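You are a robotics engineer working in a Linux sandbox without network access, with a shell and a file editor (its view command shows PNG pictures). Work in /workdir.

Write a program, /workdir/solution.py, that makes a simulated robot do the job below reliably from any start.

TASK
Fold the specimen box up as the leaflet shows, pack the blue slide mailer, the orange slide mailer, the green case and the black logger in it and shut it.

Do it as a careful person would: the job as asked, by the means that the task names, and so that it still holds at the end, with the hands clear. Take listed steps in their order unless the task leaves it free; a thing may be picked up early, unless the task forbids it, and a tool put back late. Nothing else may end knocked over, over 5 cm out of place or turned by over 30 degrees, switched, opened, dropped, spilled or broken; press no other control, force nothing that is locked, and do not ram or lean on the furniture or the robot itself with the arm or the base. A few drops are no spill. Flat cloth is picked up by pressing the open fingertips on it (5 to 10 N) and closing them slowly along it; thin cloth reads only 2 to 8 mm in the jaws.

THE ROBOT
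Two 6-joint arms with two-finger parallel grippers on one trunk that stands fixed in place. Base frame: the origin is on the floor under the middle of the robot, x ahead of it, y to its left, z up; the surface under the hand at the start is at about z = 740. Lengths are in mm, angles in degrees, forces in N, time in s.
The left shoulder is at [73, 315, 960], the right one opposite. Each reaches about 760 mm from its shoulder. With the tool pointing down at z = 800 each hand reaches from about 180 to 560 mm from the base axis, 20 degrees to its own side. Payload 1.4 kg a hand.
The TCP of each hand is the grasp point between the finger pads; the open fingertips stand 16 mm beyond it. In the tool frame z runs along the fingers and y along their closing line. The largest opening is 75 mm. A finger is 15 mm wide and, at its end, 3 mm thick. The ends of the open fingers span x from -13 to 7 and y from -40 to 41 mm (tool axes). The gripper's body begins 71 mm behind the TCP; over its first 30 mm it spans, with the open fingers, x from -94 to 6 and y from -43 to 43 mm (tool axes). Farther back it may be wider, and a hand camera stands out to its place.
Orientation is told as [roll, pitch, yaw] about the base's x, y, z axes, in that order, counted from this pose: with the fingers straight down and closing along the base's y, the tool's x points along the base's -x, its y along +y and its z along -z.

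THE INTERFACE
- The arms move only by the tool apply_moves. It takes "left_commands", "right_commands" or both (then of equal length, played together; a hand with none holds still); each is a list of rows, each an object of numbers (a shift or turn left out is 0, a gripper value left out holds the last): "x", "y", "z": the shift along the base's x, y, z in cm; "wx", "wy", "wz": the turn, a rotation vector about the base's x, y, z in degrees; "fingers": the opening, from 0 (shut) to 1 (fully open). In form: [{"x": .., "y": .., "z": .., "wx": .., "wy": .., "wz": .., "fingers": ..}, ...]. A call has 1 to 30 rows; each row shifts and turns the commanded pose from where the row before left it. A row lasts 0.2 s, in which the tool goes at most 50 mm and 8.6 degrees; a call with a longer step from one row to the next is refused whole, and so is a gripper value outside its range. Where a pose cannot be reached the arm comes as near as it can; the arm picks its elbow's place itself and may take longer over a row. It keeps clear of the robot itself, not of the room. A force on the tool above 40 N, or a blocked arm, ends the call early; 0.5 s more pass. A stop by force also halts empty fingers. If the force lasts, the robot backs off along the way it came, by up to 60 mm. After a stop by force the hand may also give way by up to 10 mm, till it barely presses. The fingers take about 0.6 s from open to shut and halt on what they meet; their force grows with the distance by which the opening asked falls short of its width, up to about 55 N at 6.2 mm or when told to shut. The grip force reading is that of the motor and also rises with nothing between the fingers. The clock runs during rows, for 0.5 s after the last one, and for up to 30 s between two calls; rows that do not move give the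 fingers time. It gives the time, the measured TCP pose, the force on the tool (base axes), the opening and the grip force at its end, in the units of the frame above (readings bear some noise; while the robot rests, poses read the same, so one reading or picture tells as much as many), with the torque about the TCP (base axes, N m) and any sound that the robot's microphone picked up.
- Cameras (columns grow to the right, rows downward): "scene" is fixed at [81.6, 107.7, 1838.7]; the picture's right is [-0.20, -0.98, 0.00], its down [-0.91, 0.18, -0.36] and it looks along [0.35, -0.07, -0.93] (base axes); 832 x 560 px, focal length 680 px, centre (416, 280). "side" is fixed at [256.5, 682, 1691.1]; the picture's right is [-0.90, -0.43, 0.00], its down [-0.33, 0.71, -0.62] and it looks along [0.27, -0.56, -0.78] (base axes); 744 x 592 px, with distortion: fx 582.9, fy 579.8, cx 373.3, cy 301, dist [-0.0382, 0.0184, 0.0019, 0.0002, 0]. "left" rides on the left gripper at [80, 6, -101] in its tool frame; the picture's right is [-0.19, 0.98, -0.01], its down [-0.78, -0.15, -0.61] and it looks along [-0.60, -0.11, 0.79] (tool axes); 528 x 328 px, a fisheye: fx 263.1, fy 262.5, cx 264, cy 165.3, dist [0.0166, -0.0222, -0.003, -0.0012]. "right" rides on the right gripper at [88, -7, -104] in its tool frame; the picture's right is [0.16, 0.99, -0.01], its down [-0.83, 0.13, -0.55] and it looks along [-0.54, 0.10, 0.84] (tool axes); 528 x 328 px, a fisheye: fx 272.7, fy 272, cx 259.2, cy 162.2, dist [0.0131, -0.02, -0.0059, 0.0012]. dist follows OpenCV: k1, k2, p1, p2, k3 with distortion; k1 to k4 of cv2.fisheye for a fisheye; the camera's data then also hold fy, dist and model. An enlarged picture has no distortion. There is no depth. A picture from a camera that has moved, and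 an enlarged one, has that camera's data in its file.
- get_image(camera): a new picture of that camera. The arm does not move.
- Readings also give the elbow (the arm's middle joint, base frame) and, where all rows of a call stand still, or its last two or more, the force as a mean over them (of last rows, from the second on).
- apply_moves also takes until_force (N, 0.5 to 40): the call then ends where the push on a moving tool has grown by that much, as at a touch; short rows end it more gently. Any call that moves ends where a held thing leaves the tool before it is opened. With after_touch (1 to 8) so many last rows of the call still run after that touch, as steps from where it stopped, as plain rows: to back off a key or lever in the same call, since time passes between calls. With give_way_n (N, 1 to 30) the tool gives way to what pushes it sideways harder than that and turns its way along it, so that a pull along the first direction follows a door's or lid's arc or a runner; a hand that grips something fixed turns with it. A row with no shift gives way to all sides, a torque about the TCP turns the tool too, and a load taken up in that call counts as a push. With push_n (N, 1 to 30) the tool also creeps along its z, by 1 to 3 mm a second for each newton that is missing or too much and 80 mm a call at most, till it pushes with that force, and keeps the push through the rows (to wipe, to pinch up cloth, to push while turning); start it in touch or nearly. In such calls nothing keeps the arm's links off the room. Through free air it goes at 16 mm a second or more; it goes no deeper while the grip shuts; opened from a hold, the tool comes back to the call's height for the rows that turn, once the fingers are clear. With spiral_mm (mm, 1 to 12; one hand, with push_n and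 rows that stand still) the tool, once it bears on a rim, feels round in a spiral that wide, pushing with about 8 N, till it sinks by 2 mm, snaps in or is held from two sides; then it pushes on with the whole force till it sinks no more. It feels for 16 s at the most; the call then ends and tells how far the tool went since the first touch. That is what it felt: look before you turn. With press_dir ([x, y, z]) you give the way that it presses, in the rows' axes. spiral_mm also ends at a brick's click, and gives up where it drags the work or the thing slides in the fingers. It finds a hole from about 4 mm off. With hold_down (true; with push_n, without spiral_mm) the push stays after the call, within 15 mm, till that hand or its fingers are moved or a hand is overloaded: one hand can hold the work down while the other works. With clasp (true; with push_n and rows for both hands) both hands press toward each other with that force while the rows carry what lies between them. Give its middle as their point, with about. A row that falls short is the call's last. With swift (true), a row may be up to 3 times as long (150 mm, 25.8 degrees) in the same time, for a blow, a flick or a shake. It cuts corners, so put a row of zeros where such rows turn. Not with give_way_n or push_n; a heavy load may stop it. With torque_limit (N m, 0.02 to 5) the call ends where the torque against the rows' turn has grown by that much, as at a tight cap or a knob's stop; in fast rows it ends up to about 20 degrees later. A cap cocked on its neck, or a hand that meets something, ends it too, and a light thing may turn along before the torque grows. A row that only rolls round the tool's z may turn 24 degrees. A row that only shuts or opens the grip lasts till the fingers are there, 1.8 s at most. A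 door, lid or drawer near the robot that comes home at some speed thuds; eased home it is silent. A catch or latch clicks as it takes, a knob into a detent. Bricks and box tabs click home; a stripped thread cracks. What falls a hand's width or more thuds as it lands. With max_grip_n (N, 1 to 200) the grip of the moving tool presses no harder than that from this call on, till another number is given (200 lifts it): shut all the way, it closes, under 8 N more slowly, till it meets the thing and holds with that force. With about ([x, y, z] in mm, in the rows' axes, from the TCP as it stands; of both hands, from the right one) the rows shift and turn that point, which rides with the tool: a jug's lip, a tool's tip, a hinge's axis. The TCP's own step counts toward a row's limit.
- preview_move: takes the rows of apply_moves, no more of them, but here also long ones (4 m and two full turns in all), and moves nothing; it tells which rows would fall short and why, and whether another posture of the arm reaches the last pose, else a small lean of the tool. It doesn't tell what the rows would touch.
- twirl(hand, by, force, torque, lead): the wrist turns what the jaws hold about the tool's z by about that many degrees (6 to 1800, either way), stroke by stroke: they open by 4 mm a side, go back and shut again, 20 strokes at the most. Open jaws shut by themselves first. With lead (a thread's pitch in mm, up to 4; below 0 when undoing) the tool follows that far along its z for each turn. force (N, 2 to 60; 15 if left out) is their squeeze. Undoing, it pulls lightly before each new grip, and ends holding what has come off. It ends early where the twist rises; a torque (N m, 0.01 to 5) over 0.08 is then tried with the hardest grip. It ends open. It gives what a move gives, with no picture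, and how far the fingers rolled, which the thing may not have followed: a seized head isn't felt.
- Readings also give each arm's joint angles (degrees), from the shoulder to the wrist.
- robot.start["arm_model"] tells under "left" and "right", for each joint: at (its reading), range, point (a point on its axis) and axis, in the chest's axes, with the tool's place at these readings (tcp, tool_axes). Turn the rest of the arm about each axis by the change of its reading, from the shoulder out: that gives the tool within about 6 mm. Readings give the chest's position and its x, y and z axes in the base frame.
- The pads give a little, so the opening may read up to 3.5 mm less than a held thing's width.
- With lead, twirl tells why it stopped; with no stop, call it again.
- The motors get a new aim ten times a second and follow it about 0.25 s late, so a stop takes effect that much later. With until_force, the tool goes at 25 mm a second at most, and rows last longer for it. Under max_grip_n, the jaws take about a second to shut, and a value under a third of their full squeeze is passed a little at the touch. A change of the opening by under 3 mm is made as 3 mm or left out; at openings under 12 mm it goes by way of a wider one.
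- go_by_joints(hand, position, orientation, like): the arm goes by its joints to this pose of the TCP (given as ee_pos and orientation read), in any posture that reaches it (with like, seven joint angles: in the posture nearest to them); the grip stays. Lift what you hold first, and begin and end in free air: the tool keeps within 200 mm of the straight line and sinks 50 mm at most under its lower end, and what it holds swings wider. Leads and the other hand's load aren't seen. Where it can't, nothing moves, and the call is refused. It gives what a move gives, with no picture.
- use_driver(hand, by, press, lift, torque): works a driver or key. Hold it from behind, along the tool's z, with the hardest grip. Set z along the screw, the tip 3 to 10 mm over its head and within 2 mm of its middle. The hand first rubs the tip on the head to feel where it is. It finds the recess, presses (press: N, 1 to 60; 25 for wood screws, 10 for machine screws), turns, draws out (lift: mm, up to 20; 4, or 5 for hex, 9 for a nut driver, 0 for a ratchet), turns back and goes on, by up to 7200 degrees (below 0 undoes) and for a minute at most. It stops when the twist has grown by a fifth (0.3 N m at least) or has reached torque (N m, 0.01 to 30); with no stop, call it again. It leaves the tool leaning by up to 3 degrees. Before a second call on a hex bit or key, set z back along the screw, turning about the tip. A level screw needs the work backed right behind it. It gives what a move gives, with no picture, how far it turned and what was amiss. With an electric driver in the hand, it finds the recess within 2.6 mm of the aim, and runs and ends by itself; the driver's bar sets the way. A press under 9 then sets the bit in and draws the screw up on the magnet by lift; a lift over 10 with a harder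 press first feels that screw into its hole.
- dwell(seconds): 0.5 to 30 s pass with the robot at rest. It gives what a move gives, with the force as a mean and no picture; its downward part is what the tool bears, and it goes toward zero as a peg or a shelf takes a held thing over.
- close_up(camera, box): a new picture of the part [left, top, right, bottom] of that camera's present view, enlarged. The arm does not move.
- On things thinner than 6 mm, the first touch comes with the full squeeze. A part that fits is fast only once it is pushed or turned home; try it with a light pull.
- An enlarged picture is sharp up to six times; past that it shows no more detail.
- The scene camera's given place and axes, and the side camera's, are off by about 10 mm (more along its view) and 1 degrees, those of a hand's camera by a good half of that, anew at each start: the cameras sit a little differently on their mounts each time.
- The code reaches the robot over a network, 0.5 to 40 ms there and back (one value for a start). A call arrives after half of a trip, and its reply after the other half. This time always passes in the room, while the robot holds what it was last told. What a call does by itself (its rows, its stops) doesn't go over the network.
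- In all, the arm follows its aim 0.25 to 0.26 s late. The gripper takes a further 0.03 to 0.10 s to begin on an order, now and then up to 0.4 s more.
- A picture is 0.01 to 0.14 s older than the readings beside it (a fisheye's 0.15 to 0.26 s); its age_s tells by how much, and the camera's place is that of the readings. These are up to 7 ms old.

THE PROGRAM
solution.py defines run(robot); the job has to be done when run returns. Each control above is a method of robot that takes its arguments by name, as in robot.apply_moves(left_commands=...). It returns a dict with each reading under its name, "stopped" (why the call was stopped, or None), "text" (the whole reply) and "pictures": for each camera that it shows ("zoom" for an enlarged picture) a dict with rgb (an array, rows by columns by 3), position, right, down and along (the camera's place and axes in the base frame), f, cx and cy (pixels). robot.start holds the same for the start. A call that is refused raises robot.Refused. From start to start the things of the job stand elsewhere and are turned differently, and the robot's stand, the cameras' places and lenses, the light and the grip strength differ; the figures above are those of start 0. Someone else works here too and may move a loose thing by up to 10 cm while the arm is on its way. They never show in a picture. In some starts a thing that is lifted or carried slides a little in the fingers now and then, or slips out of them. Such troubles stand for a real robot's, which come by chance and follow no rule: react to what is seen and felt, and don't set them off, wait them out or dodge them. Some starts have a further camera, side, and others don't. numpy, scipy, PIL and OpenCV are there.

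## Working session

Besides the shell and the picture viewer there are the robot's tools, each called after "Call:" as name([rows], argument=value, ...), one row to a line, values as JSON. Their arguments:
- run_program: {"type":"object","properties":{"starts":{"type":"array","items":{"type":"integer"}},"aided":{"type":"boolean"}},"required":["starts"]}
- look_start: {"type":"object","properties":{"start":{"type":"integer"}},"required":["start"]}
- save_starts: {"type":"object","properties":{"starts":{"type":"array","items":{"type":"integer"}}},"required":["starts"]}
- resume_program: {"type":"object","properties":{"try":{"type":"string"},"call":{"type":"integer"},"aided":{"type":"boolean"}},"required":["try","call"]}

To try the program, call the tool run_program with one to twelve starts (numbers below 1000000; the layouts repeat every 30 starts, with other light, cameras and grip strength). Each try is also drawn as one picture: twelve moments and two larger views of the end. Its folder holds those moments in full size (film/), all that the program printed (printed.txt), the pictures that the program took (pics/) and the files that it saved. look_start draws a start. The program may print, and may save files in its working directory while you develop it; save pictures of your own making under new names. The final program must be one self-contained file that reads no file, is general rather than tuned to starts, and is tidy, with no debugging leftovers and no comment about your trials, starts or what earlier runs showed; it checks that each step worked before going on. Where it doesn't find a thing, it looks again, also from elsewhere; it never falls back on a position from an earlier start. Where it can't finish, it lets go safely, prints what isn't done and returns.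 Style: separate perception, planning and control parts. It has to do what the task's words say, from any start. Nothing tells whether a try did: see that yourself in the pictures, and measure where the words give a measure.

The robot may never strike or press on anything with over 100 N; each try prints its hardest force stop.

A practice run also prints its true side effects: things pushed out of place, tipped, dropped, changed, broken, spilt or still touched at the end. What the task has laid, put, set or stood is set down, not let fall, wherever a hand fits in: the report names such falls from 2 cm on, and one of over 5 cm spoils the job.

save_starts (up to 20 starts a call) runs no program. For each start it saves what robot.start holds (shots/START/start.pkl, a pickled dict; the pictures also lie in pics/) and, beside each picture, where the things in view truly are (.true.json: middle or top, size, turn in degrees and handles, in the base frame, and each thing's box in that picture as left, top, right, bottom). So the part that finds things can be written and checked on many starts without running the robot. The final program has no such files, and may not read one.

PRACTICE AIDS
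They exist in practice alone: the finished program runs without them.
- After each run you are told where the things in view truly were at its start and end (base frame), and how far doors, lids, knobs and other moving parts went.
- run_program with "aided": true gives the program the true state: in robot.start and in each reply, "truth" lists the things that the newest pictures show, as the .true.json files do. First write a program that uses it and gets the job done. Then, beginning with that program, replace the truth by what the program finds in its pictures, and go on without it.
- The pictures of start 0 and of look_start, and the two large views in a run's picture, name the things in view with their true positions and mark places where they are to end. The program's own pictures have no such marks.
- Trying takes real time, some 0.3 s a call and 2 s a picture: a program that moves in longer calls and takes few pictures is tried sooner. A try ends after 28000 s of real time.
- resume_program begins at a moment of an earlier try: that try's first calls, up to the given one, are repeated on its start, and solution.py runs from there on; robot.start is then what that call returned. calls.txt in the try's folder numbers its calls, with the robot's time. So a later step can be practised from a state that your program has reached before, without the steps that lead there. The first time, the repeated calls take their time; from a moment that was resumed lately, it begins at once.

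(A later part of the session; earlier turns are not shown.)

View /workdir/pics/m.png

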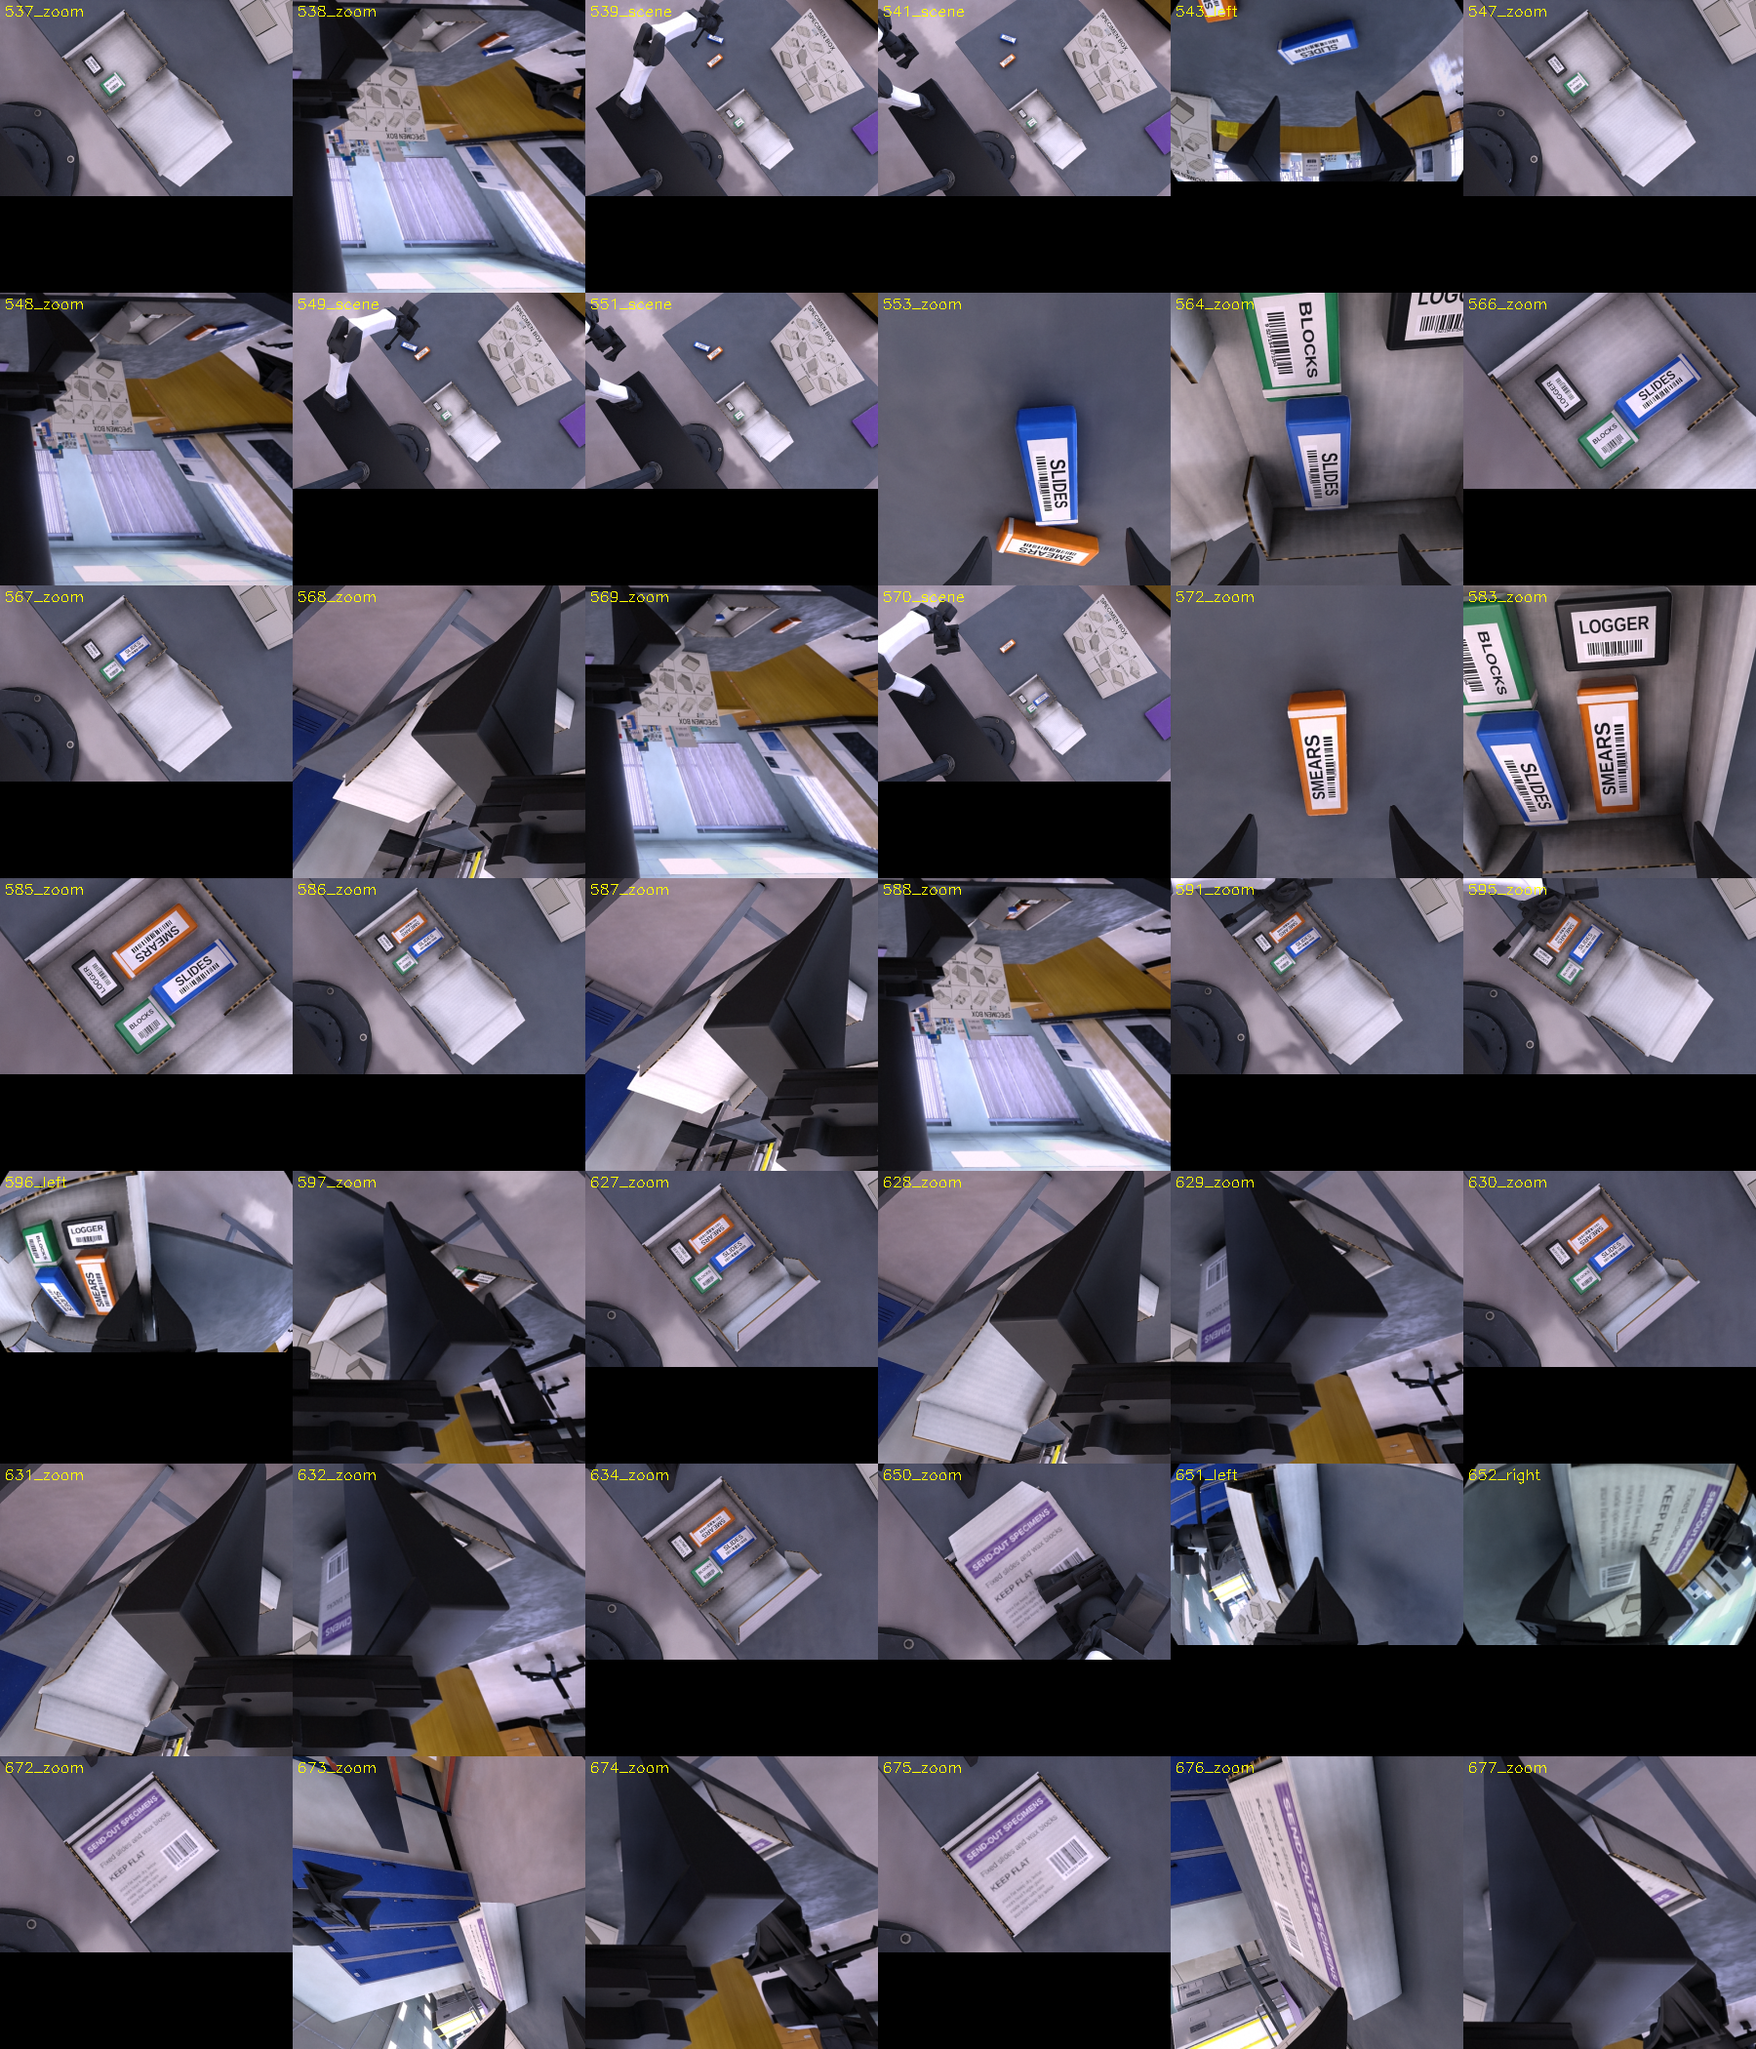

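```bash
cd /workdir && python3 dev/mont.py pics/m.png 3 620 runs/069_start1168/pics/{564_zoom,583_zoom,585_zoom}.png && echo ok; python3 dev/mont.py pics/m2.png 5 380 $(for d in runs/069_start*; do ls -v $d/pics/*zoom.png | tail -3 | head -1; done); for d in runs/069_start*; do echo $d $(wc -l < $d/printed.txt); done; sed -n 1,200p src/h_packing.py
```

```text
ok
runs/069_start1160 1
runs/069_start1161 1
runs/069_start1162 1
runs/069_start1163 1
runs/069_start1164 1
runs/069_start1165 1
runs/069_start1166 1
runs/069_start1167 1
runs/069_start1168 1
runs/069_start1169 1
# ======================================================================================
# The job: the items
# ======================================================================================

ITEM_GRIP_FORCE = 18
OVER_THE_WALLS = 75 * W
SHORTFALL = 5 * U                               # a soft arm comes down this much nearer than it is sent


class OutOfReach(Trouble):
    """No hand can get at an item."""


class Packer:
    """Moves the items out of the blank's way, and later into the box."""

    def __init__(self, hands):
        self.hands, self.arms, self.room, self.eyes = hands, hands.arms, hands.room, hands.eyes
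        self.tries, self.arrivals = Counter(), Counter()

    def sweep(self, hand, is_enough):
        """Carries a hand's camera over its side of the table till one of its views is enough. Tells whether one is."""
        for y in (520, 330, 140, -20):
            with suppress(Trouble):
                self.hands.travel(hand, touching(hand, vec(360, y * SIDE[hand], self.room.table + 170)), FULL_OPENING)
                if is_enough(self.eyes.look(hand)):
                    return True
        self.hands.park(hand, wide=True)
        return False

    def find(self, name):
        """Looks for an item from above, then with the arms out of the way, then with the hands' cameras."""
        eyes, item = self.eyes, self.room.blocks.get(name)
        seen_in = partial(eyes.find_items, [name])
        if seen_in(eyes.look('scene')):
            return
        self.hands.park(*HANDS, wide=True)
        if seen_in(eyes.look('scene')) or item and eyes.check_item(name, ['scene']):
            return
        if not any(self.sweep(hand, seen_in) for hand in (hands_near(item) if item else HANDS)):
            raise Trouble(f'the {name} is not seen')

    def bring(self, name, places):
        """Moves an item to one of some places, or else to where it can be gripped better. Tells whether it has arrived."""
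        def planned():
            models = self.arms.models()
            direct = plan_transfer(room, models, name, places(name))
            plan = (direct or plan_transfer(room, models, name, parking_places(room, name, [room.box], self.eyes.bare))
                    or plan_pull(room, models, name))
            if plan is None:
                raise OutOfReach(f'no hand can take the {name}')
            return plan, plan is direct

        room = self.room
        if self.eyes.scene.sees(room.blocks[name].middle + grid((60, 60), (60, 60), (0, 1))).all():
            self.find(name)
        for _ in range(4):
            (plan, arrives), expected = planned(), room.blocks[name]
            self.hands.park(HANDS[plan.hand == 'left'], wide=True)
            self.hands.travel(plan.hand, plan.pick.shifted(55 * W), FULL_OPENING)
            if not self.eyes.check_item(name, (plan.hand, 'scene')):
                self.find(name)
            plan = adapted(plan, expected, room.blocks[name])
            if plan:
                (self.transfer if isinstance(plan, Transfer) else self.pull)(name, plan)
                return arrives
        raise Trouble(f'the {name} does not stay in its place')

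    def pull(self, name, plan):
        """Drags an item nearer with the fingertips on its top."""
        hand, start, way = plan.hand, plan.pick.point(TIP + 6 * U), plan.place.middle - self.room.blocks[name].middle
        path = [touching(hand, start + k * way, 2.5 * unit(way) - 5 * W) for k in steps(0, 1, 0.1)]
        self.hands.travel(hand, plan.pick.shifted(40 * W), 0)
        self.arms.move({hand: [plan.pick.shifted(5 * W), plan.pick.pushing(-5 * W), *path]}, speed=60, rest=2)
        self.hands.lift_off(hand, height=60)
        self.room.blocks[name] = plan.place
        self.eyes.note('pulled', plan.place.middle, 120)

    def transfer(self, name, plan):
        """Picks an item up and sets it down. If it cannot be carried there, it is put back."""
        arms, hand = self.arms, plan.hand
        self.hands.travel(hand, plan.pick.shifted(35 * W), plan.opening)
        arms.move({hand: [plan.pick]}, speed=45)
        arms.grip(hand, 0, rest=7, max_grip_n=ITEM_GRIP_FORCE)
        item = self.room.blocks.pop(name)
        self.eyes.note('gripped', item.middle, 120)
        try:
            if abs(arms.width(hand) - plan.width) > 11:
                raise Trouble(f'the {hand} hand missed the {name}')
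            arms.arm[hand].load = (item.skin() - plan.pick.p) @ plan.pick.R
            arms.move({hand: [plan.pick.shifted(36 * W)]}, speed=60)
            self.hands.travel(hand, plan.put.shifted(OVER_THE_WALLS if self.room.box.distances(plan.place.middle) < 25 else 36 * W))
            if arms.width(hand) < 10:
                raise Trouble(f'the {name} slipped out of the fingers')
            item = plan.place._replace(middle=plan.place.middle + self.set_down(hand, plan.put))
        except Trouble:
            if len(arms.arm[hand].load) and arms.width(hand) > 10:
                self.hands.travel(hand, plan.pick.shifted(36 * W))
                self.set_down(hand, plan.pick)
            raise
        finally:
            self.room.blocks[name] = item

    def set_down(self, hand, aim):
        """Returns how far beside its aim the item came down."""
        arms = self.arms
        arms.move({hand: [aim.shifted(SHORTFALL + 25 * W)]}, speed=70)
        arms.move({hand: [aim.shifted(SHORTFALL).pushing(-1.0 * W)]}, speed=35, rest=2)
        miss = (arms.where(hand).p - aim.p) * vec(1, 1, 0)
        self.eyes.note('set down', aim.p, 120)
        arms.arm[hand].load = np.zeros((0, 3))
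        arms.grip(hand, min(arms.width(hand) + 9, FULL_OPENING), rest=3, max_grip_n=200)
        arms.move({hand: [aim.shifted(20 * W), aim.shifted(OVER_THE_WALLS)]}, speed=70)
        return miss

    def in_the_way(self, swept):
        items = {name: block for name, block in self.room.blocks.items() if name in ITEM_SIZES}
        return [name for name, item in items.items() if min(thing.distances(item.skin()).min() for thing in swept) < 14]

    def clear_the_way(self, swept):
        """Moves items aside. Where no free place is known that a hand can bring one to, that hand's camera looks for more."""
        def places(name):
            return parking_places(self.room, name, swept, self.eyes.bare)

        def has_place(name, view=None):
            if view:
                self.eyes.add_bare_places(self.eyes.top_view(view, self.room.blocks[name].middle))
            return plan_transfer(self.room, self.arms.models(), name, places(name)) is not None

        for name in sorted(self.in_the_way(swept), key=lambda name: self.room.blocks[name].middle[0]):
            if not has_place(name):
                self.hands.park(*HANDS, wide=True)
                self.sweep(hands_near(self.room.blocks[name])[0], partial(has_place, name))
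            self.bring(name, places)

    def is_packed(self, name):
        """An item that lies too near a wall is set down anew, but the oftener it has been, the nearer it may be."""
        arrivals = self.arrivals[name]
        return arrivals > 0 and clear_of_walls(self.room.box, self.room.blocks[name]).min() > 2 - 4 * min(arrivals, 3)

    def pack(self, name):
        """Brings an item to one of its best berths, less choosy with each try, and looks where it has come to lie."""
        self.tries[name] += 1
        if self.bring(name, lambda name: berths(self.room, name)[:6 * self.tries[name]]):
            hand = min(HANDS, key=lambda hand: np.linalg.norm(self.arms.aim(hand).p - self.room.box.t))
            placed = self.room.blocks[name]
            self.arms.grip(hand, FULL_OPENING)
            glimpsed = self.eyes.check_item(name, [hand])
            self.hands.park(hand)
            if not glimpsed:
                self.find(name)
            if np.linalg.norm(placed.middle - self.room.blocks[name].middle) < 15:     # a wall may hide part of it
                self.room.blocks[name] = placed
            self.eyes.measure_in_tray(name)
            self.arrivals[name] += 1
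```

View /workdir/pics/m.png

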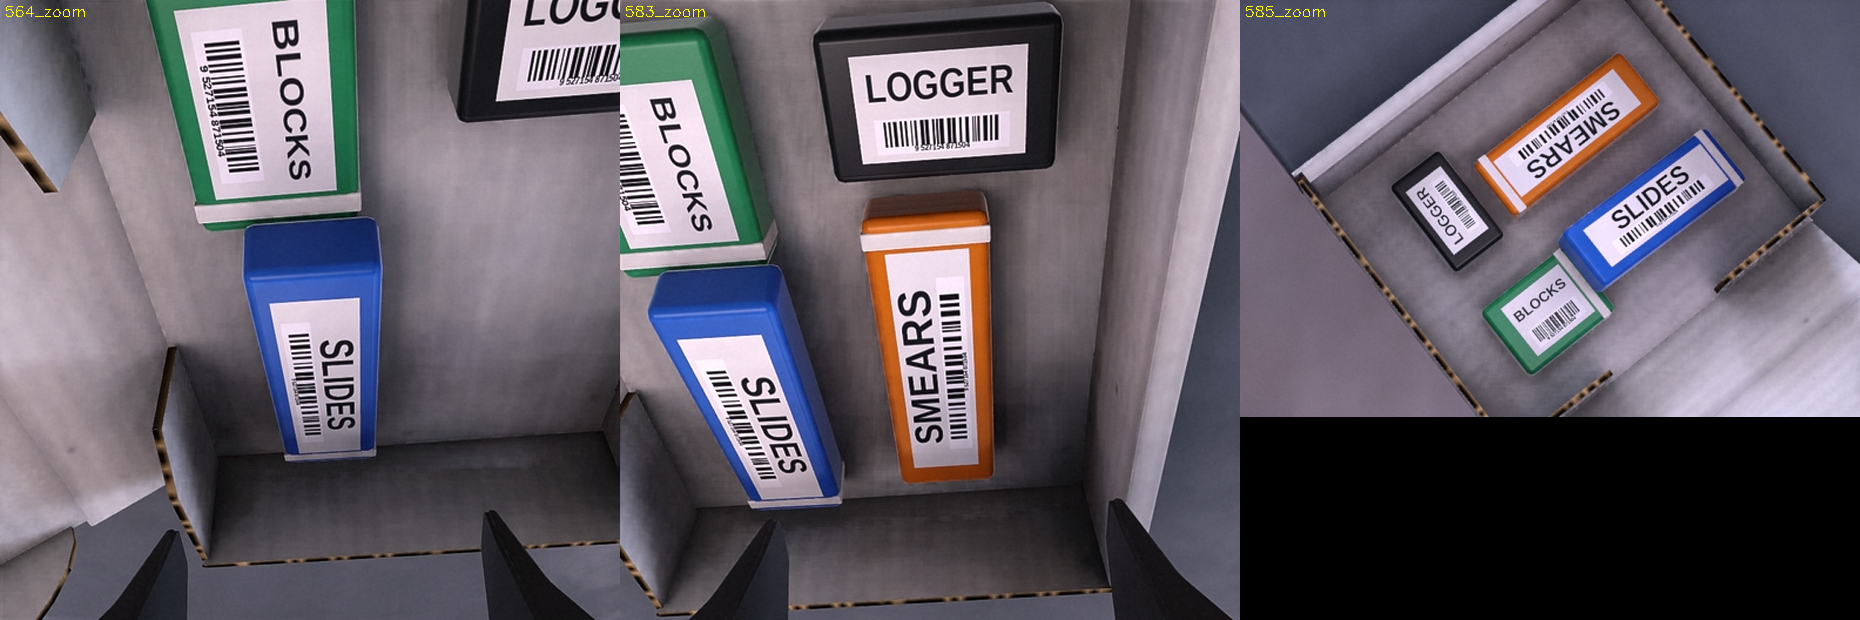

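View /workdir/pics/m2.png

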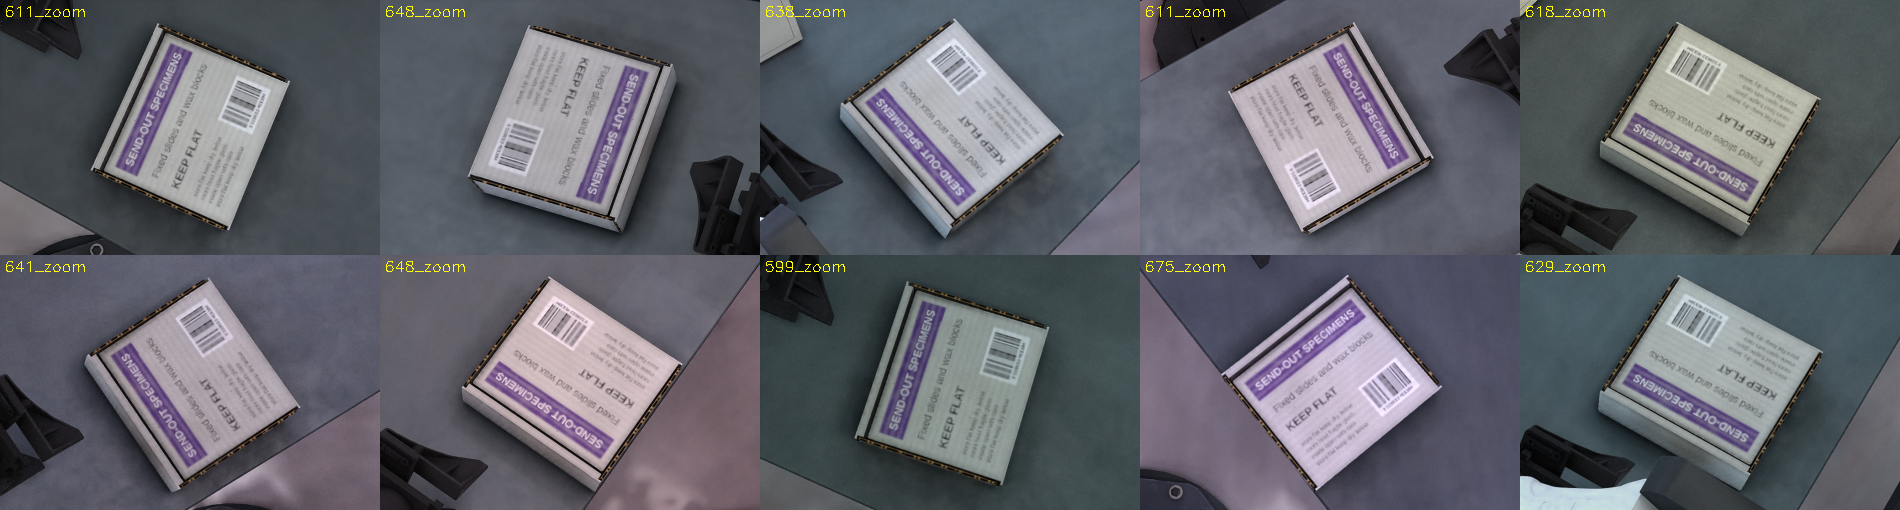

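```bash
cd /workdir && cmp solution.py runs/069_start1169/solution.py && cmp solution.py runs/068_start1141/solution.py && echo same; grep -nE "open\(|imwrite|pickle|truth|np\.load|np\.save" solution.py | head; cat runs/068_start*/printed.txt runs/069_start*/printed.txt | sort | uniq -c
```

```text
same
     20 The box is folded, packed and shut.
      1 Trying to bring the blank into reach: the right hand missed the green case.
```

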